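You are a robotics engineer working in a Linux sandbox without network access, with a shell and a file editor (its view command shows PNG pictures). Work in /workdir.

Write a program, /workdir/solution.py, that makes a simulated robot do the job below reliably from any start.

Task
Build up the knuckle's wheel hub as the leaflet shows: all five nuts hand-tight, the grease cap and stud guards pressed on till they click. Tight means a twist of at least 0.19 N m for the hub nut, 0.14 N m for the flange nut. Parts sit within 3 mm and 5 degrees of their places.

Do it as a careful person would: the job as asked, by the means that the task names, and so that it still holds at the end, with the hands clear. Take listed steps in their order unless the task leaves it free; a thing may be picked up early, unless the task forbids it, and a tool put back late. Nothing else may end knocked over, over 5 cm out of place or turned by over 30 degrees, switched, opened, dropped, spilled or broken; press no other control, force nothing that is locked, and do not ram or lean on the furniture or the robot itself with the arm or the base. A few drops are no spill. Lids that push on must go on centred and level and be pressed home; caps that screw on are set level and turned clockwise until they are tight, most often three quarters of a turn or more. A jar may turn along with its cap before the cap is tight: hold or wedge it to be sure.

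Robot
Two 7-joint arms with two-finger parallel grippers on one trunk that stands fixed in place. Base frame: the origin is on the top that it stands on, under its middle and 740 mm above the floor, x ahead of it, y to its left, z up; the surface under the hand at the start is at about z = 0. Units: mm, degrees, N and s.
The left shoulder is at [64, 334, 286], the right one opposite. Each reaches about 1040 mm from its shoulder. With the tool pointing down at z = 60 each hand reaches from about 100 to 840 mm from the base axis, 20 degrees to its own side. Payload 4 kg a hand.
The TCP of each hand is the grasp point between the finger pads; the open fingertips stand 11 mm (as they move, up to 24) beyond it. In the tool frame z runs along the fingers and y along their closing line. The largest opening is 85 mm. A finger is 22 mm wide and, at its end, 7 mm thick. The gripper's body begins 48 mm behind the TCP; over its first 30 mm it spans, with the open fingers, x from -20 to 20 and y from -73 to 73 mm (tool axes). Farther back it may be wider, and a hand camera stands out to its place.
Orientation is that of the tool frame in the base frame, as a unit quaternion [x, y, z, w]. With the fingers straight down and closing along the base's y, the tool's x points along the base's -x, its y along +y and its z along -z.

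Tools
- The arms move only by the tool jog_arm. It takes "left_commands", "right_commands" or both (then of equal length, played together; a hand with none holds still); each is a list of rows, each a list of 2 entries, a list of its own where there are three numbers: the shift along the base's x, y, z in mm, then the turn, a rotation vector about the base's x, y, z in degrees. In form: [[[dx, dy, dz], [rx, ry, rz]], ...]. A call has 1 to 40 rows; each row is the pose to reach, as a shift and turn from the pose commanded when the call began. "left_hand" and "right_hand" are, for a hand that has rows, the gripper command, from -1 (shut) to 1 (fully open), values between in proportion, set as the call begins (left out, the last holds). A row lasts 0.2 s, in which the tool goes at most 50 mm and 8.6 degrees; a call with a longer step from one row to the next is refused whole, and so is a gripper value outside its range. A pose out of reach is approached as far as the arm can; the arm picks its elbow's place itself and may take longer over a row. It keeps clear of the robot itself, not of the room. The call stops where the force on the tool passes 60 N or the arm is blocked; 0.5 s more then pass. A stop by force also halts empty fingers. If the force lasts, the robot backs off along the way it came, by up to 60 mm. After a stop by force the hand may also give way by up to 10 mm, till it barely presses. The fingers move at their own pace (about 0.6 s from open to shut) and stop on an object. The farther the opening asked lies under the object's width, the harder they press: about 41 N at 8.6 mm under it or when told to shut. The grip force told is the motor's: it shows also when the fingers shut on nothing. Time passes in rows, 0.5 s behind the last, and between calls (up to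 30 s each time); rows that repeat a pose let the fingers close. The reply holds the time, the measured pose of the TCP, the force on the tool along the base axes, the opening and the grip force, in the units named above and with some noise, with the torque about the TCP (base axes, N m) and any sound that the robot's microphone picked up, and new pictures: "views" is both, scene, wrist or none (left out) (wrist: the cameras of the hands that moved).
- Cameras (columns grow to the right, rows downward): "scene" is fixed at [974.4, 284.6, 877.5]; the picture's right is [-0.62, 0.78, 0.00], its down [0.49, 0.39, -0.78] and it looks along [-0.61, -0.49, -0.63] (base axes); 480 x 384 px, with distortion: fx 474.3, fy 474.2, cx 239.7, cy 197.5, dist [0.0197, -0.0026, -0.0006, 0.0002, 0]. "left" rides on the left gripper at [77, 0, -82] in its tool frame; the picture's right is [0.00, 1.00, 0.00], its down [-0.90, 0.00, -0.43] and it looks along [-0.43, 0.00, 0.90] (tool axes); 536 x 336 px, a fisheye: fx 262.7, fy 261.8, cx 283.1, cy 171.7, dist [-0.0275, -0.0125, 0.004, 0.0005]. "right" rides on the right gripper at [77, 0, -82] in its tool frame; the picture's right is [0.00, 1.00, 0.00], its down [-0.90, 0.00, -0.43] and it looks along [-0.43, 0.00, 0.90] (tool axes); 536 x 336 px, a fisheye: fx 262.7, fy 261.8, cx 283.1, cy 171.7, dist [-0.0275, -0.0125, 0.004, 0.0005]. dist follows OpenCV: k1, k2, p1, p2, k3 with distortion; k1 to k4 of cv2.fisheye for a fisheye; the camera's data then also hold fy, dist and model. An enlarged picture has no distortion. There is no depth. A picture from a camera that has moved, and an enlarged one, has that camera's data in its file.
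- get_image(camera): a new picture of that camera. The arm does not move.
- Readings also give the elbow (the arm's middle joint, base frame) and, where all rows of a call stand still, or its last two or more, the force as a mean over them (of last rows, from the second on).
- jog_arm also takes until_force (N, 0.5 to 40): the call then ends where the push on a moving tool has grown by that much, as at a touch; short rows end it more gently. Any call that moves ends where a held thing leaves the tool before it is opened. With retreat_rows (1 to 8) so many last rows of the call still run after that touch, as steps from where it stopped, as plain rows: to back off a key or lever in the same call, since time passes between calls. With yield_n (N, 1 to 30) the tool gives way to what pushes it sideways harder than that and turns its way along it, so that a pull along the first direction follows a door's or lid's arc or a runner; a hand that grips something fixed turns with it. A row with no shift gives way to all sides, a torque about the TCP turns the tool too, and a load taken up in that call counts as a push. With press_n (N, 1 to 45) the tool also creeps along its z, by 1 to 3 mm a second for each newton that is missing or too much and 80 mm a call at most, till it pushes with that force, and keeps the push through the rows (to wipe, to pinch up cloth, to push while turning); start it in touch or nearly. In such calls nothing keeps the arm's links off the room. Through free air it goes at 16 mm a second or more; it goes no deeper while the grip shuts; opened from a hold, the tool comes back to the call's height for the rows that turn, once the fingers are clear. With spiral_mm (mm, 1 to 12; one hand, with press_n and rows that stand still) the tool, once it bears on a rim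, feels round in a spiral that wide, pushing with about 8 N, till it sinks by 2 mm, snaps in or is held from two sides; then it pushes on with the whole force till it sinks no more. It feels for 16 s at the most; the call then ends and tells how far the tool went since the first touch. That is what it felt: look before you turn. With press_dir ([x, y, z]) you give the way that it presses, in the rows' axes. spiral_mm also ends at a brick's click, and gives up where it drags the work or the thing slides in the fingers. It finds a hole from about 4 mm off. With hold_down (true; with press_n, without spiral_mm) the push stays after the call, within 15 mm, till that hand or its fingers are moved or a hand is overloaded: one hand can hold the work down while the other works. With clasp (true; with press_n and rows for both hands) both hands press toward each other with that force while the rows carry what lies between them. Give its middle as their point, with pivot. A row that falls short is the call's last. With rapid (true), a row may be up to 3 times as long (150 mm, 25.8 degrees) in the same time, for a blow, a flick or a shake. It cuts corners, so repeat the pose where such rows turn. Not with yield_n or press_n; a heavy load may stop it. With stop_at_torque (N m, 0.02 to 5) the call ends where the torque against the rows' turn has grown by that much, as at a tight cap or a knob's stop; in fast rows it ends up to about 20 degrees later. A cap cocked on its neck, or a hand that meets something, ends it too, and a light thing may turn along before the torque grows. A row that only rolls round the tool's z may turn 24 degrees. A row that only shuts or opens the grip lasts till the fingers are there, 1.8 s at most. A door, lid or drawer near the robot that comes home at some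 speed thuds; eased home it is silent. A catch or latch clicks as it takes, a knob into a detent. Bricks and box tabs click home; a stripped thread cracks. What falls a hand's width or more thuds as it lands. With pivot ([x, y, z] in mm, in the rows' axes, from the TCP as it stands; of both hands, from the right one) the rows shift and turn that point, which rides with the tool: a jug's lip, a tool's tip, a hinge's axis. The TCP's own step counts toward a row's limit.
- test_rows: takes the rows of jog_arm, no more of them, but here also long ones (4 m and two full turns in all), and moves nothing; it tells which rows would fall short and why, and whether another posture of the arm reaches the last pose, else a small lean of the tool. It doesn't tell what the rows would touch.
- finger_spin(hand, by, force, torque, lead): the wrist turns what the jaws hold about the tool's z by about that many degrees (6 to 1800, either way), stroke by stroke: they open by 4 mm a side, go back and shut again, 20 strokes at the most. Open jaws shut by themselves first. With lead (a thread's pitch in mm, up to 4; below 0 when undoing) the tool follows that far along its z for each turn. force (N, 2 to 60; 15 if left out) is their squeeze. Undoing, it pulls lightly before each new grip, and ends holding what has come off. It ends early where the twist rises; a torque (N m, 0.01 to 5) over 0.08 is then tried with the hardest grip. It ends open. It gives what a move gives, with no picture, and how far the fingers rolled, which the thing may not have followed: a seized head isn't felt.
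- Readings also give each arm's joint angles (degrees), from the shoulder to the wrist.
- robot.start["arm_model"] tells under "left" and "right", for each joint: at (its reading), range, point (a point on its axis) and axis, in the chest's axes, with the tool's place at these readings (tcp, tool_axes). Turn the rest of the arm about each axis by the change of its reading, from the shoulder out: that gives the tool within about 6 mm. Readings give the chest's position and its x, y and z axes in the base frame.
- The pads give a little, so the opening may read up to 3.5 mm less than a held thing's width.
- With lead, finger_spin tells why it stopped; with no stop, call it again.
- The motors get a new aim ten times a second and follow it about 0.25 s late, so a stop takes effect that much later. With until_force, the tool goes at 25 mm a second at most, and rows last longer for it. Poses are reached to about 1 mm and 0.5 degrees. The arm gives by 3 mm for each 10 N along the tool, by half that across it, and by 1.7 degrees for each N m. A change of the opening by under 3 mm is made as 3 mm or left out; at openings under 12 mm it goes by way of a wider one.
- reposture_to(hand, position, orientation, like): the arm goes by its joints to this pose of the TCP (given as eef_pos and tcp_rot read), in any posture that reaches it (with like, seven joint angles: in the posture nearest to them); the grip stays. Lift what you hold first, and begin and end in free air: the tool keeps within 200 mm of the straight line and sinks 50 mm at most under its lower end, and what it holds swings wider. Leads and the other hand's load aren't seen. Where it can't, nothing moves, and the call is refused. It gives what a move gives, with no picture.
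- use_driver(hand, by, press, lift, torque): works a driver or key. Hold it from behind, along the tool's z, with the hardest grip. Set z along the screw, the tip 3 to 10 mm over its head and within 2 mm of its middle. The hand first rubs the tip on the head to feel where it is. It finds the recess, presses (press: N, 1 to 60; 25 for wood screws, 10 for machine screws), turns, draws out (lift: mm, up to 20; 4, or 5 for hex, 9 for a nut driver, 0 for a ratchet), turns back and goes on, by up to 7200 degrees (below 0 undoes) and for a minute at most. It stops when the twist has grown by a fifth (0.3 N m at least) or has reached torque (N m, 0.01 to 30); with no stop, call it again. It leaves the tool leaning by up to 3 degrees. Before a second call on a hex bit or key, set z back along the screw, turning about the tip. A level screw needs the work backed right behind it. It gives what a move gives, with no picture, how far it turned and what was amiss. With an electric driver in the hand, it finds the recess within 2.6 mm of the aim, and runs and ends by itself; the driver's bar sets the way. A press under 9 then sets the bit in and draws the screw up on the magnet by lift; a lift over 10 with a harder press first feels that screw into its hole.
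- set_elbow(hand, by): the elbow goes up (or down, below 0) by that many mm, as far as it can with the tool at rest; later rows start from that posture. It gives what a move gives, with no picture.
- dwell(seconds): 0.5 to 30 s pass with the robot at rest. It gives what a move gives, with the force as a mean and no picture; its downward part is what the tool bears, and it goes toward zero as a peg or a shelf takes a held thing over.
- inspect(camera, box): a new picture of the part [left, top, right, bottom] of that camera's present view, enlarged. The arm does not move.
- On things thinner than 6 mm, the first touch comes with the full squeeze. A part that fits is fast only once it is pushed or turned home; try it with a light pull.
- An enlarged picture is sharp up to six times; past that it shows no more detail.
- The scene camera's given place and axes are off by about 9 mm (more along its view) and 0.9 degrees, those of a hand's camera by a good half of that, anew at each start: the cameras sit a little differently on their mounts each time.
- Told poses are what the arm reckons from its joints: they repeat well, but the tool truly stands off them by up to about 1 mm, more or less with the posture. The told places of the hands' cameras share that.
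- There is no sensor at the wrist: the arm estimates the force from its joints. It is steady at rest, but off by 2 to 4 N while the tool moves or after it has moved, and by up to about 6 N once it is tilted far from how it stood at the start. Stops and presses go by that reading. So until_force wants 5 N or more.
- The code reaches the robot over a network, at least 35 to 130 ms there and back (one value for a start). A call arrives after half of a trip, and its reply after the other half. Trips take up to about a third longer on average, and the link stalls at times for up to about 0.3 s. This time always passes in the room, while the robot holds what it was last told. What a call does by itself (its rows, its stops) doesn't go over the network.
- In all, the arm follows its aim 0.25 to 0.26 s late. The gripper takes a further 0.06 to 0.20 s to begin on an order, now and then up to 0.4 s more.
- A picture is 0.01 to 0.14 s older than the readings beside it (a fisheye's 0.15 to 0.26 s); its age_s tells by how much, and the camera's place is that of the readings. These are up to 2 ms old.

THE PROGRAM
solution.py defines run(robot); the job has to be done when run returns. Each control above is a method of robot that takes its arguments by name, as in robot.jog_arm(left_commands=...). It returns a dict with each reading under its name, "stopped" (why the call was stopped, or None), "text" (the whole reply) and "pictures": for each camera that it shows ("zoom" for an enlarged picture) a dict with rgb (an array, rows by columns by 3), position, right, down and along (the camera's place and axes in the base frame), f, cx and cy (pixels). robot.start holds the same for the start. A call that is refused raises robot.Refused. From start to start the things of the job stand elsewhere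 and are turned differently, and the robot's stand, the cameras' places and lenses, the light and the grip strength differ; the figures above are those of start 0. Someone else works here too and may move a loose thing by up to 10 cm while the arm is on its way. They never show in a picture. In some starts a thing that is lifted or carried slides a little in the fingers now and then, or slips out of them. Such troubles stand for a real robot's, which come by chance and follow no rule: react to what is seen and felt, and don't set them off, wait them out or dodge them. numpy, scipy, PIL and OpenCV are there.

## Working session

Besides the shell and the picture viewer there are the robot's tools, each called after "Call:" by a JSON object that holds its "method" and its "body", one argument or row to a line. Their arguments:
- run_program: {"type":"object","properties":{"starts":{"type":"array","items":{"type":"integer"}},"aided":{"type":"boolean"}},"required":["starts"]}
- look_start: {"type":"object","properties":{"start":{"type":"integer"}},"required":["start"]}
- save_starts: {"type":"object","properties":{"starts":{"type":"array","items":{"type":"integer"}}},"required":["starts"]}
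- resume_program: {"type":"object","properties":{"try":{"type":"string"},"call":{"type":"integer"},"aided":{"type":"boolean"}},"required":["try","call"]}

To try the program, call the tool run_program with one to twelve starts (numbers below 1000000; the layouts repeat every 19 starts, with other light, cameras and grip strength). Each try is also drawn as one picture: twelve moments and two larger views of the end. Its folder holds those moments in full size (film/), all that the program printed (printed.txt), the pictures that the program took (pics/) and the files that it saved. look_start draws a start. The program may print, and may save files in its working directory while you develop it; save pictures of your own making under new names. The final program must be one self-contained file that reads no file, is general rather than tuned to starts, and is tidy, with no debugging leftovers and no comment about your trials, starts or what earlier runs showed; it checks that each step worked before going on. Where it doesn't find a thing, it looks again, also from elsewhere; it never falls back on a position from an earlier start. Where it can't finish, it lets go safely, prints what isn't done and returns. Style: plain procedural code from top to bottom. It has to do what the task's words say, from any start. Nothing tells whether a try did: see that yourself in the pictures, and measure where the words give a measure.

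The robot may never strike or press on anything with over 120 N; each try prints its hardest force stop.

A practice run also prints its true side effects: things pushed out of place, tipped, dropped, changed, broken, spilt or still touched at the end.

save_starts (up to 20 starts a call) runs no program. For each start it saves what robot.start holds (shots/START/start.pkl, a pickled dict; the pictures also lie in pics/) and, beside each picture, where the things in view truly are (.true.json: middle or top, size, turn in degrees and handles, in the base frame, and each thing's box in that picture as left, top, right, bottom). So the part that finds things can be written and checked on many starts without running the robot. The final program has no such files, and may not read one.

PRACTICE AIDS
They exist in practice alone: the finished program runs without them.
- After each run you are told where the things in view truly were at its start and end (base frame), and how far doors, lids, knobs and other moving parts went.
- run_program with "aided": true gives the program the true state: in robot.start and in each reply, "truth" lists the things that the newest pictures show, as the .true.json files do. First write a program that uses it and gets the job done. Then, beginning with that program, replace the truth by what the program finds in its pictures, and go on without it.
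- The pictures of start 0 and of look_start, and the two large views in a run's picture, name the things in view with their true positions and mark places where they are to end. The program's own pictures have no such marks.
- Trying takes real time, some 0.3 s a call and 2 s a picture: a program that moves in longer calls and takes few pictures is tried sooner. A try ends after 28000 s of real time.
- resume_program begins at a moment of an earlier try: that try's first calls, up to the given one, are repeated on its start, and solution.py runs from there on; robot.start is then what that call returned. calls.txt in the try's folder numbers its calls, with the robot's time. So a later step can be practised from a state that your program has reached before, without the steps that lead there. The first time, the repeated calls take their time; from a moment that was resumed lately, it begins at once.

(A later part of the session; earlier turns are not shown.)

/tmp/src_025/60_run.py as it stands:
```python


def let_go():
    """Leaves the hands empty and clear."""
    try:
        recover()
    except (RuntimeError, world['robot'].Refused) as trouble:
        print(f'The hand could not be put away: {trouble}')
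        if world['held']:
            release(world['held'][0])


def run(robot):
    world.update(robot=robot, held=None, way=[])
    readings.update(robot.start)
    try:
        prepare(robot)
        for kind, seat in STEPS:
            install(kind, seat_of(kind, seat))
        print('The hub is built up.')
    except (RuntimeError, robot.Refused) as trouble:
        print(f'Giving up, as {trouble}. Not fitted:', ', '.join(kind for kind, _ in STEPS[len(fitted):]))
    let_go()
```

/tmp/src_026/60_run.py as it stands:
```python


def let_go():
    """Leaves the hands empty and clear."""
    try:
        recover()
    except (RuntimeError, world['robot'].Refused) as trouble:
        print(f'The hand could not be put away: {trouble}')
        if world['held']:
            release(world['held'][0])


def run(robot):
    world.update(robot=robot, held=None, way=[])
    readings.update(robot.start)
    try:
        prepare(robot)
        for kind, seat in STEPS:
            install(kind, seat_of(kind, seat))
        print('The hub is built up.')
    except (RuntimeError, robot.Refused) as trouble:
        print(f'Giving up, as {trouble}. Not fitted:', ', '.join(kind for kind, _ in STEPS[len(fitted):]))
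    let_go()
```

```bash
cd /workdir; cat src/40_planning.py
```

```text
# ---------------------------------------------------------------- planning grasps and ways

def low_to_high(points):
    return points[np.argsort(points[:, 2])]


def surroundings(*ignored):
    """Points on everything that the arm must keep clear of, from low to high."""
    bodies = [(shape, world['knuckle']) for shape in (KNUCKLE, SPINDLE, PLATE)]
    bodies += [(TRUNK, np.eye(4)), (IDLE_ARM, frame(shoulder() * [1, -1, 1]))]
    bodies += [(SHAPES[thing['kind']], thing['pose']) for thing in things + fitted
               if not any(thing is other for other in ignored)]
    points = low_to_high(np.vstack([placed(pose, shape['skin']) for shape, pose in bodies]))
    tall = points[(points[:, 2] > 150) & (np.hypot(*(points - shoulder())[:, :2].T) > 80)]
    return dict(points=points, tree=cKDTree(points), tall=cKDTree(tall))


def box_corners(pose, boxes):
    return placed(pose, [(x, y, z) for box in boxes for x in box[:, 0] for y in box[:, 1] for z in box[:, 2]])


def hand_room(pose, width, points):
    """The least distance of the hand from the points, less an allowance for all but the fingers; 20 at most."""
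    boxes = gripper_boxes(width)
    lows = pose[2, 3] + (boxes * pose[2, :3]).min(1).sum(1)
    body = boxes[:, 1, 2] < -10
    local = (points[np.searchsorted(points[:, 2], lows.min() - 24):] - pose[:3, 3]) @ pose[:3, :3]
    local = local[(np.abs(local[:, 1]) < 100) & (np.abs(local[:, 0] - 22) < 105) & (local[:, 2] > -WRIST_TO_TCP)]
    wrist = np.hypot(*local[local[:, 2] < -95, :2].T).min(initial=99) - 44
    room = min(20.0, min(lows[body].min(), wrist) - world['spare'])
    for (low, high), spare in zip(boxes, world['spare'] * body):
        near = local[(local[:, 2] > low[2] - 24) & (local[:, 2] < high[2] + 24)]
        outside = np.maximum(np.maximum(low - near, near - high), 0)
        room = min(room, np.sqrt(np.einsum('ij,ij->i', outside, outside).min(initial=999)) - spare)
    return room


def arm_room(pose, scene, load):
    """The lesser of the room to the joint limits (degrees) and of the arm's links to tall things and the load (mm)."""
    margin = joints_for(pose)[1]
    if margin <= 0:
        return margin
    elbow = elbow_of(pose)
    links = np.vstack([np.linspace(shoulder(), elbow, 14)[3:], np.linspace(elbow, wrist_of(pose), 12)])
    room = min(margin - 3, scene['tall'].query(links, distance_upper_bound=100)[0].min() - 52 - world['spare'])
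    return room if load is None else min(room, cdist(links, placed(pose, load[::4])).min(initial=200) - 85)


def crowding(room):
    """The cost of passing with so little room."""
    return np.inf if room < 1 else max(0.0, 6 / room - 0.5)


def way_cost(poses, width, scene, load=None, bound=np.inf):
    """The cost of the tightest place on a way. A load is a cloud of points in the tool's frame."""
    cost = 0.0
    for pose in poses[::4] + poses[2::4] + poses[1::2]:
        room = min(arm_room(pose, scene, load), hand_room(pose, width, scene['points']))
        if load is not None:
            room = min(room, scene['tree'].query(placed(pose, load), distance_upper_bound=30)[0].min(initial=30) - 2)
        cost = max(cost, crowding(room))
        if cost >= bound:
            return np.inf
    return cost


def load_of(kind, held):
    skin = SHAPES[kind]['skin']
    return placed(held, skin[::1 + len(skin) // 500])


def way_out(grasp, kind, held, scene, bound, outlet=None):
    """The best way up from a grasp to its perch, and its cost. Its first three steps lift the part, which comes off
    the knuckle by its outlet; then it may draw back or aside. The open fingers pass the resting part on this way."""
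    width, load = GRIPS[kind][2] + 10, load_of(kind, held)
    own = low_to_high(placed(grasp @ held, SHAPES[kind]['skin']))
    if hand_room(grasp, width, own) <= 0.3:
        if not world['held']:
            return None, bound
        own = own[:0]  # a part that sits askew in the fingers has to be let go all the same
    back = [-far * grasp[:3, 2] for far in (70, 130)]
    sides = [np.r_[side, up] for far, up in ((50, 25), (110, 25), (30, 150)) for side in circle(far, 8)]
    starts = [(30 * Z if outlet is None else outlet, [np.zeros(3), *back, *sides])]
    if outlet is None and level_at((grasp @ held)[:2, 3]) != SHAPES['hub holder']['level']:
        starts += [(up * Z, back) for up in (12, 3)]
    free = load[scene['tree'].query(placed(grasp, load))[0] > 8] if outlet is None else None
    least = max(way_cost([grasp], opening, scene, bound=bound) for opening in (width, width - 10))
    best = None
    for up, escapes in starts if least < bound else ():
        lift = [shifted(grasp, up * k / 3) for k in (1, 2, 3)]
        lifting = max(least, way_cost(lift, width, scene, free, bound))
        for escape in escapes if all(hand_room(pose, width, own) > 0.3 for pose in lift) else ():
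            extra = np.linalg.norm(escape) / 300 + max(0, 25 - np.linalg.norm(up)) / 30
            if lifting + extra >= bound:
                continue
            aside = line(lift[-1], shifted(lift[-1], escape), 15)
            rest = aside[-1:] + arc(aside[-1], perch(aside[-1]), 22)
            cost = max(lifting, way_cost(aside[:-1], width, scene, free, bound - extra))
            cost = max(cost, way_cost(rest, width, scene, load, (bound - extra) * np.isfinite(cost))) + extra
            if cost < bound and all(hand_room(pose, width, own) > 0.3 for pose in aside + rest[:4]):
                best, bound = [grasp] + lift + aside[:-1] + rest, cost
    return best, bound


def variants_of(thing, pads, from_above):
    """Other places of the finger pads on a part, each with its extra cost: off centre, higher, canted, at an end."""
    tips, waist, width, _ = GRIPS[thing['kind']]
    axis, length = thing['pose'][:3, 2], SHAPES[thing['kind']]['size'][2]
    if thing['kind'] in LARGE:
        return [(1.5, shifted(pads, -down * axis)) for down in (8, 16) if thing['kind'] == 'hub' and not from_above]
    variants = [(1.5, shifted(pads, side * pads[:3, 1] + abs(side * pads[2, 1]) * Z)) for side in (3, -3)]
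    if from_above and thing['kind'] != 'washer':
        variants += [(1.5, shifted(pads, side * np.cross(pads[:3, 1], axis))) for side in (5, -5)]
        rises = [(0.7 * (waist - tips), 0)] + [(abs(cant) / 4, cant) for cant in (12, -12, 24, -24) if width < 25]
        variants += [(max(1, abs(cant) / 8) + (12 / (length - tips - up)) ** 2, shifted(pads, up * axis) @ frame(axes=turn(X, cant)))
                     for up, cant in rises]
    height, half = (pads[:3, 3] - thing['pose'][:3, 3]) @ axis, 11 * np.abs(axis @ pads[:3, [0, 2]]).sum()
    ends = [(7, length - 7 + half)] if from_above else [(hold, hold - half) for hold in (16, 6, 3)]
    return variants + [(2.5 + 15 / hold, shifted(pads, (end - height) * axis)) for hold, end in ends if length > 20]


def grasps_of(thing):
    """Tool poses that hold a thing without touching what it rests on, each with a cost for being awkward."""
    kind = thing['kind']
    tips, waist, width, places = GRIPS[kind]
    floor = 1.0 + 10.0 * (level_at(placed(thing['pose'], SHAPES[kind]['middle'])[:2]) == 10)
    fingers, back = gripper_boxes(width)[:4], frame((11 - tip_reach(width)) * Z)
    grasps = []
    for (x, y, yaw), lean in product(places, range(-180, 180, 5)):
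        axes = facing_down(yaw, lean)
        slant = angle_between(thing['pose'][:3, :3] @ axes[:, 2], -Z)
        incline = abs(thing['pose'][2, :3] @ axes[:, 1])
        if slant > 68 or incline > 0.3:
            continue
        cost = slant / 60 + max(0, slant - 50) / 10 + abs(lean) / 25 + 0.3 * (lean != 0) + 3 * incline
        cost += abs(wrapped(yaw - 30, 60)) / 30 * (kind in NUTS)
        if kind == 'shield':
            cost += abs(wrapped(heading([x, y]) - 130)) / 60
        if kind == 'washer' and lean:  # only the fingers' low corners catch it
            x, y = 9.5 * np.sign(axes[2, 0]) * axes[:2, 0] - 11 * axes[:2, 2]
            cost += 1.5
        from_above = thing['pose'][2, 2] > 0.35 and abs(lean) < 70
        height = tips + 11 * (abs(axes[2, 2]) + abs(axes[2, 0])) if from_above else waist
        pads = thing['pose'] @ frame([x, y, height], axes)
        for extra, option in [(0.0, pads)] + variants_of(thing, pads, from_above):
            rise = max(0.0, floor - (option @ back)[2, 3] - (fingers * option[2, :3]).min(1).sum(1).min())
            if rise < 12:
                grasps.append((cost + extra, shifted(option, rise * Z) @ back))
    return grasps


def ways_to_pinch(thing):
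    """Ways up from a bush that lies in the holder's bore, where only the fingers' corners reach its head, end to end.
    Their first eight steps lift it out."""
    axis, scene = thing['pose'][:3, 2], surroundings(thing)
    up = turn(np.cross(axis, Z), 90) @ axis
    for lean, sign in product((30, -30, 45, -45, 20, -20), (1, -1)):
        along = turn(axis, lean) @ -up
        axes = np.c_[np.cross(sign * axis, along), sign * axis, along]
        corner = [-9 * np.sign(axes[2, 0]), 0, tip_reach(PINCH)]
        pinch = frame(placed(thing['pose'], 25 * Z) + 6 * up - axes @ corner, axes)
        clear = shifted(pinch, 16 * up + 30 * Z)
        way = [shifted(pinch, 2 * k * up) for k in range(9)] + [clear] + arc(clear, perch(clear), 22)
        if way_cost(way[8:], PINCH, scene) < 2:
            yield way


def shortfall(kind, held):
    """How far above its seat a part must stay for the fingers to keep off what lies round the seat."""
    tips, _, width, _ = GRIPS[kind]
    return max(0.0, LEDGES.get(kind, tips - 1) - box_corners(np.linalg.inv(held), gripper_boxes(width)[:2])[:, 2].min())


def hover_height(seat):
    """How far above its seat a part is clear of the spindle, the stud or the hole that takes it."""
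    on_spindle = np.linalg.norm(seat[:2, 3] - world['knuckle'][:2, 3]) < 10
    return 300 - seat[2, 3] if on_spindle else 30.0


def way_in(kind, seat, held, scene, roll=0.0):
    """The best way up from a seat with the part held like this and the wrist near that roll, the seat as turned
    for it, and the cost."""
    width = GRIPS[kind][2] + 8
    serves = held[2, 2] < -0.6 and shortfall(kind, held) < 15
    options = []
    for spin in range(0, 360, SHAPES[kind]['period'] if kind in LARGE else 15) if serves else ():
        turned = seat @ upright(0, 0, 0, spin)
        low = turned @ upright(0, 0, shortfall(kind, held)) @ np.linalg.inv(held)
        options.append((abs(arm_terms(low)[5] - roll) / 400 + angle_between(low[:3, 2], -Z) / 200, turned, low))
    best, bound = (None, None), 6.0
    for extra, turned, low in sorted(options, key=lambda option: option[0]):
        if extra >= bound:
            break
        rise = line(low, turned @ upright(0, 0, hover_height(seat)) @ np.linalg.inv(held), 15)
        cost = way_cost([low] + rise, width, scene, bound=4 * (bound - extra)) / 4
        rest = arc(rise[-1], perch(rise[-1]), 30)
        cost = extra + max(cost, way_cost(rest, width, scene, load_of(kind, held), (bound - extra) * np.isfinite(cost)))
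        if cost < bound:
            best, bound = ([low] + rise + rest, turned), cost
    return *best, bound


def plan_pick(thing, seat, allowed, limit=AWKWARD, ignored=()):
    """The best way up from a grasp of a thing that costs less than the limit, or None.
    Grasps that also serve for its seat (if any) come first."""
    kind, scene = thing['kind'], surroundings(thing, *ignored)
    options = [(cost + abs(arm_terms(grasp)[5]) / 1000, grasp) for cost, grasp in grasps_of(thing)]
    best, bound, seat_costs = None, np.inf, {}
    for cost, grasp in sorted(options, key=lambda option: option[0]):
        if cost >= limit or cost + min(seat_costs.values(), default=0) >= bound - 0.05:
            break
        held = np.linalg.inv(grasp) @ thing['pose']
        if joints_for(grasp)[1] < 4 or not allowed(grasp):
            continue
        way, tightness = way_out(grasp, kind, held, scene, min(bound, limit) - cost, thing.get('outlet'))
        if way is None:
            continue
        key = tuple(np.round(held[:3, :3] if kind in LARGE else held[:3, 2], 1).ravel())
        if key not in seat_costs:
            seat_costs[key] = 0.0 if seat is None else way_in(kind, seat, held, scene)[2]
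        if cost + tightness + seat_costs[key] < bound:
            best, bound = way, cost + tightness + seat_costs[key]
    return best


def plan_set_down(kind, held):
    """The way up from a free spot of the bench where the held part can rest as upright as may be, or None."""
    shape, scene, roll = SHAPES[kind], surroundings(), arm_terms(tool())[5]
    spots = np.array([(x, y) for x in range(160, 440, 25) for y in range(-760, 260, 25)], float)
    spots = spots[np.abs(np.linalg.norm(spots - SHOULDER['right'][:2], axis=1) - 465) < 185]
    room = np.minimum(cKDTree(scene['points'][:, :2]).query(spots)[0], BENCH[1, 0] - spots[:, 0])
    merit = np.minimum(room, 70 + shape['size'].max() / 2) - 0.04 * np.linalg.norm(spots - tool()[:2, 3], axis=1)
    fingers = box_corners(np.linalg.inv(held), gripper_boxes(GRIPS[kind][2] + 10)[:4])
    tilts = sorted({*shape['rests'], *(-tilt for tilt in shape['rests'])}, key=abs)
    for tilt, bound, steep in [*product(tilts, (0.3, 1.5), [0.55]), *product(tilts, (1.5, 6), [0.35])]:
        axes = turn(Y, tilt) @ turn(Z, -heading(held[2, :3] + 0.05 * held[0, :3]))
        drop = max(0.0, (shape['hull'] @ axes[2]).min() - (fingers @ axes[2]).min())
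        for spot in spots[np.argsort(-merit)[:60:4]] if (axes @ held[2, :3])[2] < -steep and drop < 20 else ():
            rests = [laid(shape, turn(Z, yaw) @ axes, spot, drop) for yaw in range(0, 360, 30)]
            for rest in sorted(rests, key=lambda rest: abs(arm_terms(rest @ np.linalg.inv(held))[5] - roll)):
                next_grasp = frame([*spot, 40], facing_down(heading(-rest[:3, 2]), -45 * (0 < abs(tilt) < 180)))
                way = way_cost([next_grasp], 50, scene) < bound / 3 and way_out(rest @ np.linalg.inv(held), kind, held, scene, bound)[0]
                if way:
                    return way
    return None


def plan_carry(kind, held, way, goal):
    """A short and low way for the held part: from a pose of the way that it comes up by, over an apex to the goal."""
    scene, load, width = surroundings(), load_of(kind, held), GRIPS[kind][2] + 2
    options = []
    for k, above, part, turned in product({*range(0, len(way), 3), len(way) - 1}, (10, 30, 60, 110, 200, 330),
                                          (1.0, 0.8, 0.6, 0.4, 0.2, 0.0), (1.0, 0.5, 0.0)):
        over = shifted(goal, above * Z)
        apex = np.r_[way[k][:2, 3] + part * (over[:2, 3] - way[k][:2, 3]), max(over[2, 3], way[k][2, 3])]
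        corners = np.array([way[0][:3, 3], way[k][:3, 3], apex, over[:3, 3], goal[:3, 3]])
        heights = (corners[1:, 2] + corners[:-1, 2]) / 2 + 2 * np.maximum(corners[1:, 0] - 430, 0)
        if apex[2] < 480:
            options.append((np.linalg.norm(np.diff(corners, axis=0), axis=1) @ heights - turned, k, apex, over, turned))
    for _, k, apex, over, turned in sorted(options, key=lambda option: option[0]):
        apex = frame(apex, pose_from((1 - turned) * arm_terms(way[k]) + turned * arm_terms(over))[:3, :3])
        if way_cost([apex, over, way[k]], width, scene, load, 0.3) < 0.3:
            route = arc(way[k], apex, 25, straight=True) + arc(apex, over, 25, straight=True)
            if way_cost(route, width, scene, load, 0.3) < 0.3:
                return way[:k + 1] + route + line(over, goal, 25)
    return way + arc(way[-1], perch(goal)) + arc(perch(goal), goal)
```

```bash
cd /workdir; cat src/50_steps.py src/60_run.py
```

```text
# ---------------------------------------------------------------- the leaflet's steps

# The parts in their order, each with its seat in the knuckle's frame; the guards' seats turn with the hub.
STEPS = ([('bush', upright(*at, 205)) for at in EARS]
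         + [('sensor', frame([-41.4, 86.8, 237], turn(Z, 105) @ turn(Y, 30.5)) @ upright(0, 0, -19)),
            ('shield', upright(0, 0, 229, 90)), ('bearing', upright(0, 0, 207, 90))]
         + [('flange nut', upright(*at, 237.3)) for at in STUDS]
         + [('seal', upright(0, 0, 251)), ('hub', upright(0, 0, 212)), ('washer', upright(0, 0, 276)),
            ('hub nut', upright(0, 0, 279)), ('cap', upright(0, 0, 276))]
         + [('guard', upright(*at, 265.5)) for at in WHEEL_STUDS])
SUNK = {'bush': 20, 'sensor': 14, 'bearing': 25, 'hub': 48}
THREAD = 9.0
TORQUE = {'flange nut': 0.25, 'hub nut': 0.3}
CLICKING = ('cap', 'guard')


# ---------------------------------------------------------------- searching

# Places of the hand (x, y, z, turn, lean) from which its camera sees the whole bench.
SURVEY = [(480, -300, 400, 5, 5), (330, -560, 400, -40, 0), (400, -640, 400, -45, 0), (260, -770, 400, -65, 0),
          (190, -640, 400, -70, 0), (190, -270, 400, 100, 0), (180, -90, 400, 60, 0), (170, 130, 400, 75, 0),
          (410, 110, 390, 52, 0), (430, -60, 400, 35, 0), (300, -90, 360, 80, 15)]


def survey_poses():
    return [frame([x, y, z], facing_down(yaw, lean)) for x, y, z, yaw, lean in SURVEY]


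def side_poses(thing=None):
    """Poses that look at the bench from other sides, under the knuckle, and from straight over a thing."""
    scene = surroundings()
    poses = [camera_pose(np.r_[at, 0], 470, facing_down(heading(at - world['knuckle'][:2, 3]), 15))
             for at in circle(100, 8, world['knuckle'][:2, 3])]
    poses += [frame([x, y, z], facing_down(yaw - 70, 10)) for x, y, z, yaw, _ in SURVEY]
    poses += [camera_pose(thing['pose'][:3, 3], 220, facing_down(yaw), Z) for yaw in range(-120, 180, 60) if thing]
    return [pose for pose in poses if way_cost([pose] + arc(pose, perch(pose)), 85, scene) < 0.1]


def scan(pose):
    visit(pose)
    take_stock(look(box=[173, 0, 393, 210]))


def loose(kind):
    return [thing for thing in things if thing['kind'] == kind]


def missing(kind):
    """How many parts of this kind are neither fitted nor known to lie somewhere."""
    return sum(step[0] == kind for step in STEPS) - sum(part['kind'] == kind for part in things + fitted)


def search(kind):
    """Looks over the bench, outward from where the last trouble was, till no part of this kind is missing."""
    for poses in (survey_poses, side_poses):
        for pose in sorted(poses(), key=lambda pose: gap(pose, world['trouble'])[0]) if missing(kind) > 0 else ():
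            scan(pose)
            if missing(kind) <= 0:
                return


def surround(kind, pose, margin):
    """Points round a part, for framing a picture."""
    hull = SHAPES[kind]['hull']
    hull = placed(pose, hull[np.hypot(hull[:, 0], hull[:, 1]) < 70])
    return np.vstack([hull + margin * side for side in (X, Y, -X, -Y)])


def bore_is_open(view, pose):
    """Whether the dark gap between the hub and the spindle shows where the washer would cover it."""
    shade = np.where(shape_mask(view, SPINDLE, upright(*pose[:2, 3]), 0), np.nan, view['tone'].mean(2))
    inner, outer = (lookup(shade, project(view, placed(pose, np.c_[circle(radius, 90), np.full(90, 1.5)])), np.nan)
                    for radius in (10.3, 14))
    return np.nanmedian(outer) - np.nanmedian(inner) > 0.6


def on_seat(kind, seat):
    """Looks at a seat. Gives the pose of the part that stands on or over it, or None."""
    shape = dict(SHAPES[kind], sunk=SUNK.get(kind, -1))
    eye = camera_pose(placed(seat, shape['middle']), 200, facing_down(0, 10))
    visit(shifted(eye, max(0.0, 345 - eye[2, 3]) * Z))
    view = look(surround(kind, seat, 25))
    shifts = np.vstack([grid([0, 0], 1.5, 0.75) + height * Z for height in np.arange(-3, 28, 0.75)]) @ seat[:3, :3].T
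    twists = range(-30, 30, 6) if kind in NUTS else range(-45, 45, 3) if kind == 'hub' else (0,)
    spins = grid([0, 0], 12, 4) if kind in ('shield', 'seal', 'cap') else np.outer(twists, seat[:3, 2])
    guesses = [seat] + sweep(view, shape, seat, shifts, view['fingers'], spins, 60)[0][::10]
    fits = [fit(view, shape, guess, [1, 1, 2, 2, 2, 4], view['fingers'], 1.5) for guess in guesses]
    pose, agreement = max(fits, key=lambda result: result[1])
    world['agreement'] = agreement
    least = 0.42 if kind in LARGE + ('flange nut', 'washer') else 0.5
    return None if agreement < least or kind == 'washer' and bore_is_open(view, pose) else pose


# ---------------------------------------------------------------- taking a part and setting it down

def holds(kind=None):
    """Whether the fingers are shut on something, and as wide apart as that kind of part needs."""
    if reading('gripper_force') <= 3:
        act('dwell', seconds=1)
    narrow = 1.5 if kind in (None, 'bush', 'sensor', 'shield') else min(30, 0.7 * GRIPS[kind][2] - 1)
    return reading('gripper_force') > 3 and narrow < reading('opening') < (GRIPS[kind][2] + 4 if kind else 85)


def release(kind):
    set_jaws(GRIPS[kind][2] + 8)
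    world['held'] = None


def about_pads(kind, rotation):
    """A rotation about the middle of the finger pads, in the tool's frame."""
    pads = (tip_reach(GRIPS[kind][2]) - 11) * Z
    return frame(pads, rotation) @ frame(-pads)


def squared_up(kind, held):
    """How a part sits once the shutting fingers have turned it parallel to them."""
    return about_pads(kind, tipping(held[:3, 2], held[:3, 2] * [1, 0, 1])) @ held


def grip(thing, way):
    """Goes gently down the last of a way, shuts the fingers on the thing and lifts it a little.
    Gives its pose in the tool's frame."""
    kind, grasp = thing['kind'], way[0]
    forget(thing)
    if follow(way[:index_at(way, 18)][::-1] + [grasp], until_force=14):
        raise RuntimeError(f'the fingers touched something at the {kind}')
    if kind == 'washer' and level_at(grasp[:2, 3]) != SHAPES['washer rest']['level']:
        follow([tool()] * 4, press_n=8, press_dir=[0, 0, -1])  # it is only caught with the fingertips on its ground
    set_jaws(0)
    if not holds(kind):
        set_jaws(GRIPS[kind][2] + 10)
        raise RuntimeError(f'the {kind} is not in the fingers')
    held = squared_up(kind, np.linalg.inv(tool()) @ thing['pose'])
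    held[1, 3] = squared_up(kind, np.linalg.inv(grasp) @ thing['pose'])[1, 3] if kind == 'shield' else 0.0
    world['held'] = kind, held
    arrive(way[1:4], within=5)
    return held


def pick(thing, seat, way):
    """Takes a thing, after a close look at it on the way down. Gives its pose in the tool's frame."""
    kind, first = thing['kind'], way[0]
    world['tried'].append(first)
    enter(way, index_at(way, 75), GRIPS[kind][2] + 10, within=5)
    if 'outlet' not in thing:
        thing['sharpness'] = 0.0
        take_stock(look(surround(kind, thing['pose'], 45)))
    if not any(thing is other for other in loose(kind)):
        raise RuntimeError(f'the {kind} is no longer where it was')
    way = plan_pick(thing, seat, lambda grasp: max(gap(grasp, first)) < 22)
    if way is None:
        raise RuntimeError(f'the {kind} does not lie as it seemed')
    world['way'], near = way, index_at(way, 18)
    arrive(way[near:max(near + 1, len(way) - len(ahead(way, tool())))][::-1], within=1.0)
    return in_hand(kind, grip(thing, way))


def fit_held(view, kind, guess):
    """The held part's pose near a guess, and how well it agrees with the view."""
    shape, axes = SHAPES[kind], view['tool'][:3, :3]
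    shifts = grid([0, 0], 9, 0.75)[:, [0, 2, 1]] @ axes.T
    twists = range(-30, 30, 10) if kind in NUTS else (0,)
    spins = [tilt * axes[:, 1] + twist * guess[:3, 2] for tilt in range(-15, 16, 3) for twist in twists]
    starts = [guess] + sweep(view, shape, guess, shifts, view['fingers'], spins)[0][::5]
    fits = [fit(view, shape, start, [2, 0.3, 1.5, 0.5, 3, 3], view['fingers'], 1.5, axes) for start in starts]
    return max(fits, key=lambda result: result[1] - 0.01 * gap(result[0], guess)[0])


def in_hand(kind, held):
    """Where the part truly sits in the hand. Its distance from the camera is believed only if clearly changed."""
    shape, hand = SHAPES[kind], tool()
    if not holds(kind):
        raise RuntimeError(f'the {kind} has slipped out')
    view = look(surround(kind, hand @ held, 14))
    pose, agreement = fit_held(view, kind, hand @ held)
    swung = [about_pads(kind, turn(Y, swing)) @ held for swing in (20, -20, 40, -40, 60, -60) if agreement < 0.4]
    for guess in swung + [end_for_end(shape, held)] * (kind == 'guard'):
        other = fit_held(view, kind, hand @ guess)
        if other[1] > max(0.4, agreement + 0.05):
            pose, agreement = other
    ray = placed(pose, shape['middle']) - view['pose'][:3, 3]
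    ray /= np.linalg.norm(ray)
    doubt = np.clip((placed(pose, shape['middle']) - placed(hand @ held, shape['middle'])) @ ray, -1.2, 1.2)
    world['agreement'] = agreement
    if agreement < 0.27:
        raise RuntimeError(f'the {kind} does not sit in the fingers as it should')
    world['held'] = kind, np.linalg.inv(hand) @ shifted(pose, -doubt * ray)
    return world['held'][1]


def carry(kind, held, way, goal):
    """Takes the held part to a pose on another way."""
    route = plan_carry(kind, held, ahead(world['way'], tool()), goal)
    world['way'] = route + ahead(way, goal)
    arrive(route, within=5)
    world['way'] = way


def set_down(kind, held):
    """Lays the held part on a free spot of the bench."""
    way = plan_set_down(kind, held)
    if way is None:
        raise LookupError(f'there is no room to set the {kind} down')
    carry(kind, held, way, way[3])
    follow(line(way[3], shifted(way[0], -2 * Z), 4), until_force=8)
    things.append(dict(kind=kind, pose=tool() @ held, score=1.3, sharpness=0.0))
    release(kind)


def untried(grasp):
    return sum(max(gap(grasp, other)) < 10 for other in world['tried']) < 2


def plan_for(hand, thing, limit, ignored=()):
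    world['hand'] = hand
    way = plan_pick(thing, None, untried, limit, ignored)
    world['hand'] = 'right'
    return way


# Each of the next four helps with a thing that the right hand cannot grasp well, and gives whether it did anything.

def study(thing):
    """Takes two better looks at a thing, once."""
    if thing.get('studied'):
        return False
    thing.update(studied=True, sharpness=0.0)
    for pose in sorted(side_poses(thing), key=lambda pose: gap(pose, thing['pose'])[0])[:2]:
        scan(pose)
    return True


def pass_across(thing, limit):
    """Has the left arm move a thing to a free spot."""
    way = plan_for('left', thing, limit)
    if way:
        world['tried'].append(way[0])
        change_hand('left')
        enter(way, index_at(way, 18), GRIPS[thing['kind']][2] + 10, within=1.0)
        set_down(thing['kind'], grip(thing, way))
    return way is not None


def fish_out(thing):
    """Moves a bush that lies in the holder's bore to a free spot."""
    sunk = thing['kind'] == 'bush' and level_at(thing['pose'][:2, 3] + 15 * thing['pose'][:2, 2]) == SHAPES['hub holder']['level']
    way = next((way for way in ways_to_pinch(thing) if untried(way[0])), None) if sunk else None
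    if way is None:
        return False
    world['tried'].append(way[0])
    thing['studied'] = False
    enter(way, 8, PINCH, within=0.8)
    down = (way[0] - way[1])[:3, 3] / 2
    follow(way[7::-1] + [shifted(way[0], 2 * down)], until_force=6)
    if (way[0] - tool())[:3, 3] @ down > 1.5:
        follow([tool()] * 2, press_n=8, spiral_mm=2.5, press_dir=down.tolist())
    set_jaws(0)
    if not holds():
        raise RuntimeError('the bush is not in the fingers')
    forget(thing)
    world['held'] = 'bush', np.linalg.inv(way[0]) @ thing['pose']
    arrive(way[2:10], within=5)
    set_down(*world['held'])
    return True


def clear_round(thing, limit):
    """Moves aside a part that keeps the hands from a thing."""
    others = [other for other in things if other is not thing and other['kind'] in GRIPS]
    blocked_way = plan_for('right', thing, limit, others) or plan_for('left', thing, limit, others)
    for other in others if blocked_way else ():
        points = low_to_high(placed(other['pose'], SHAPES[other['kind']]['skin']))
        room = min(hand_room(pose, GRIPS[thing['kind']][2] + 10, points) for pose in blocked_way)
        way = plan_pick(other, None, untried, limit) if room < 2 else None
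        if way:
            set_down(other['kind'], pick(other, None, way))
            return True
    return False


def fetch(kind, seat):
    """Picks up a part of this kind, and gives its pose in the tool's frame; or makes one easier to grasp."""
    search(kind)
    if not loose(kind):
        raise LookupError(f'no {kind} is to be seen')
    choice = sorted(loose(kind), key=lambda thing: ('outlet' not in thing, -thing['pose'][2, 2].round(1)))
    for limit in (EASY, AWKWARD):
        for thing in choice:
            way = plan_pick(thing, seat, untried, AWKWARD if 'outlet' in thing else limit)
            if way:
                return pick(thing, seat, way)
        if any(study(thing) or fish_out(thing) or pass_across(thing, limit) or clear_round(thing, limit) for thing in choice):
            return None
    for thing in choice:
        forget(thing)
    raise LookupError(f'there is no way to grasp the {kind}')


# ---------------------------------------------------------------- fitting a part

def standing(seat, pose):
    """How far a part stands above its seat and beside it, and by how much it is tilted."""
    offset = placed(np.linalg.inv(seat), pose[:3, 3])
    return offset[2], np.hypot(*offset[:2]), angle_between(seat[:3, 2], pose[:3, 2])


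def insert(kind, seat, held):
    """Lowers the held part from over its seat, feeling for the hole where it catches, and always with a nut.
    The shield would jam on the studs under that push, so it is lifted instead and tried a little aside."""
    axis = seat[:3, 2]
    aims = [(0, 0), *circle(1.5, 3), *circle(1.5, 3, first=60), *circle(3, 6)] if kind == 'shield' else [(0, 0)] * 3
    for aim in aims:
        held = in_hand(kind, held)
        hover = seat @ upright(*aim, hover_height(seat)) @ np.linalg.inv(held)
        if gap(tool(), hover)[1] > 25:
            raise RuntimeError(f'the {kind} has turned in the fingers')
        arrive(line(tool(), hover, 15) + [hover], within=1.0)
        for feel in (True, False)[kind == 'shield':]:
            goal = max(shortfall(kind, held), THREAD * (kind in NUTS))
            follow(line(tool(), shifted(tool(), (goal - 3 - standing(seat, tool() @ held)[0]) * axis), 4), until_force=10)
            held = in_hand(kind, held)
            low = standing(seat, tool() @ held)[0] < goal + (2 if kind in NUTS + ('seal',) else 5)
            if world['clicked'] and kind in CLICKING or low and not (feel and kind in NUTS):
                return
            if feel:
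                follow([tool()] * 2, press_n=12, spiral_mm=4, press_dir=(-axis).tolist())
        arrive(line(tool(), shifted(tool(), (hover_height(seat) - standing(seat, tool() @ held)[0]) * axis), 15), within=5)
    raise RuntimeError(f'the {kind} does not go onto its seat')


def place(kind, seat, held):
    """Puts the held part on its seat, or on the bench if it needs another grasp for that."""
    way, seat, _ = way_in(kind, seat, held, surroundings(), arm_terms(tool())[5])
    if way is None:
        return set_down(kind, held)
    world['visited'] = True
    carry(kind, held, way, seat @ upright(0, 0, hover_height(seat)) @ np.linalg.inv(held))
    world['clicked'] = False
    insert(kind, seat, held)
    if kind in CLICKING:
        follow([tool()] * 10, press_n=28, press_dir=(-seat[:3, 2]).tolist())
    release(kind)


def tighten(kind, pose):
    """Takes a nut on its thread straight from above, and runs it down till it is hand-tight."""
    width = GRIPS[kind][2] + 9
    way = way_in(kind, pose, np.linalg.inv(frame([0, 0, 5.5 + tip_reach(width)], FLIP)), surroundings())[0]
    if way is None:
        raise RuntimeError(f'the hand cannot get at the {kind}')
    enter(way, 1, width, within=1.0)
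    if follow(line(way[1], way[0], 4), until_force=12):
        raise RuntimeError(f'the fingers touched something at the {kind}')
    for _ in range(5):
        if act('finger_spin', hand='right', by=1080, lead=1.5, torque=TORQUE[kind])['stopped']:
            break
    world['tight'] = 'torque asked for' in readings['text']


def advance(kind, seat):
    """Takes a step of the leaflet one stage further, by what is seen on the seat. Gives the part's pose once it is home."""
    pose = on_seat(kind, seat) if world['visited'] else None
    if pose is not None:
        height, beside, tilt = standing(seat, pose)
        fast = world['tight'] if kind in NUTS else world['clicked'] or kind not in CLICKING
        in_line = beside < 6 and tilt < max(4, 280 / SHAPES[kind]['size'].max())
        if in_line:
            pose = frame(placed(seat, height * Z), tipping(pose[:3, 2], seat[:3, 2]) @ pose[:3, :3])
        if in_line and fast and height < (5 if kind in LARGE else 3.8):
            return pose
        if in_line and kind in NUTS and height < THREAD + 3.5:
            return tighten(kind, pose)
        things[:] = [thing for thing in things if 'outlet' not in thing]
        things.append(dict(kind=kind, pose=pose, outlet=max(30, hover_height(seat) - height) * seat[:3, 2],
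                           score=1.3, sharpness=0.0))
    held = fetch(kind, seat)
    return None if held is None else place(kind, seat, held)


def recover():
    """Gets the hand empty, and the right one to a perch."""
    if world['held'] and holds():
        set_down(*world['held'])
    world['held'] = None
    change_hand('right')
    leave()


def install(kind, seat):
    """Does one step of the leaflet, going on from whatever goes wrong."""
    world.update(visited=False, clicked=False, tight=False, tried=[], held=None, spare=SPARE)
    dead_ends = 0
    for _ in range(26):
        try:
            recover()
            pose = advance(kind, seat)
        except (RuntimeError, LookupError, world['robot'].Refused) as trouble:
            print(f'Going on after trouble with the {kind}: {trouble}')
            world['trouble'] = tool()
            if isinstance(trouble, LookupError):
                dead_ends += 1
                world['spare'] = 0.0
            if dead_ends > 3:
                break
            continue
        if pose is not None:
            twist = heading((seat[:3, :3].T @ pose[:3, :3])[:, 0]) if kind in ('hub',) + NUTS else 0.0
            fitted.append(dict(kind=kind, pose=seat @ upright(0, 0, 0, twist)))
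            return
    raise RuntimeError(f'the {kind} could not be fitted')


def seat_of(kind, seat):
    """A step's seat in the base frame. The hub is looked at once more before the cap hides its middle."""
    hub = next((part for part in fitted if part['kind'] == 'hub'), None)
    if kind == 'cap':
        pose = on_seat('hub', hub['pose'])
        if pose is not None:
            hub['pose'] = upright(*hub['pose'][:3, 3], heading(pose[:3, 0]))
    if kind == 'guard':
        return upright(*hub['pose'][:2, 3], 0, heading(hub['pose'][:3, 0])) @ seat
    return world['knuckle'] @ seat


def prepare(robot):
    axes = Rot.from_matrix(np.array([[0, 1, 0], [-0.9033, 0, -0.429], [-0.429, 0, 0.9033]]).T).as_matrix()
    world.update(mount=frame([77, 0, -82], axes), lens=robot.start['pictures']['right'])
    world['hand'] = 'left'
    reposture(parking())
    world['hand'] = 'right'
    reposture(frame([310, -255, 470], facing_down(0)))
    world['trouble'] = tool()
    learn_wood(find_knuckle())
    for pose in survey_poses():
        scan(pose)


def let_go():
    """Leaves the hands empty and clear."""
    try:
        recover()
    except (RuntimeError, LookupError, world['robot'].Refused) as trouble:
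        print(f'The hand could not be put away: {trouble}')
        if world['held']:
            release(world['held'][0])


def run(robot):
    world.update(robot=robot, held=None, way=[])
    readings.update(robot.start)
    try:
        prepare(robot)
        for kind, seat in STEPS:
            install(kind, seat_of(kind, seat))
        print('The hub is built up.')
    except (RuntimeError, robot.Refused) as trouble:
        print(f'Giving up, as {trouble}. Not fitted:', ', '.join(kind for kind, _ in STEPS[len(fitted):]))
    let_go()
```

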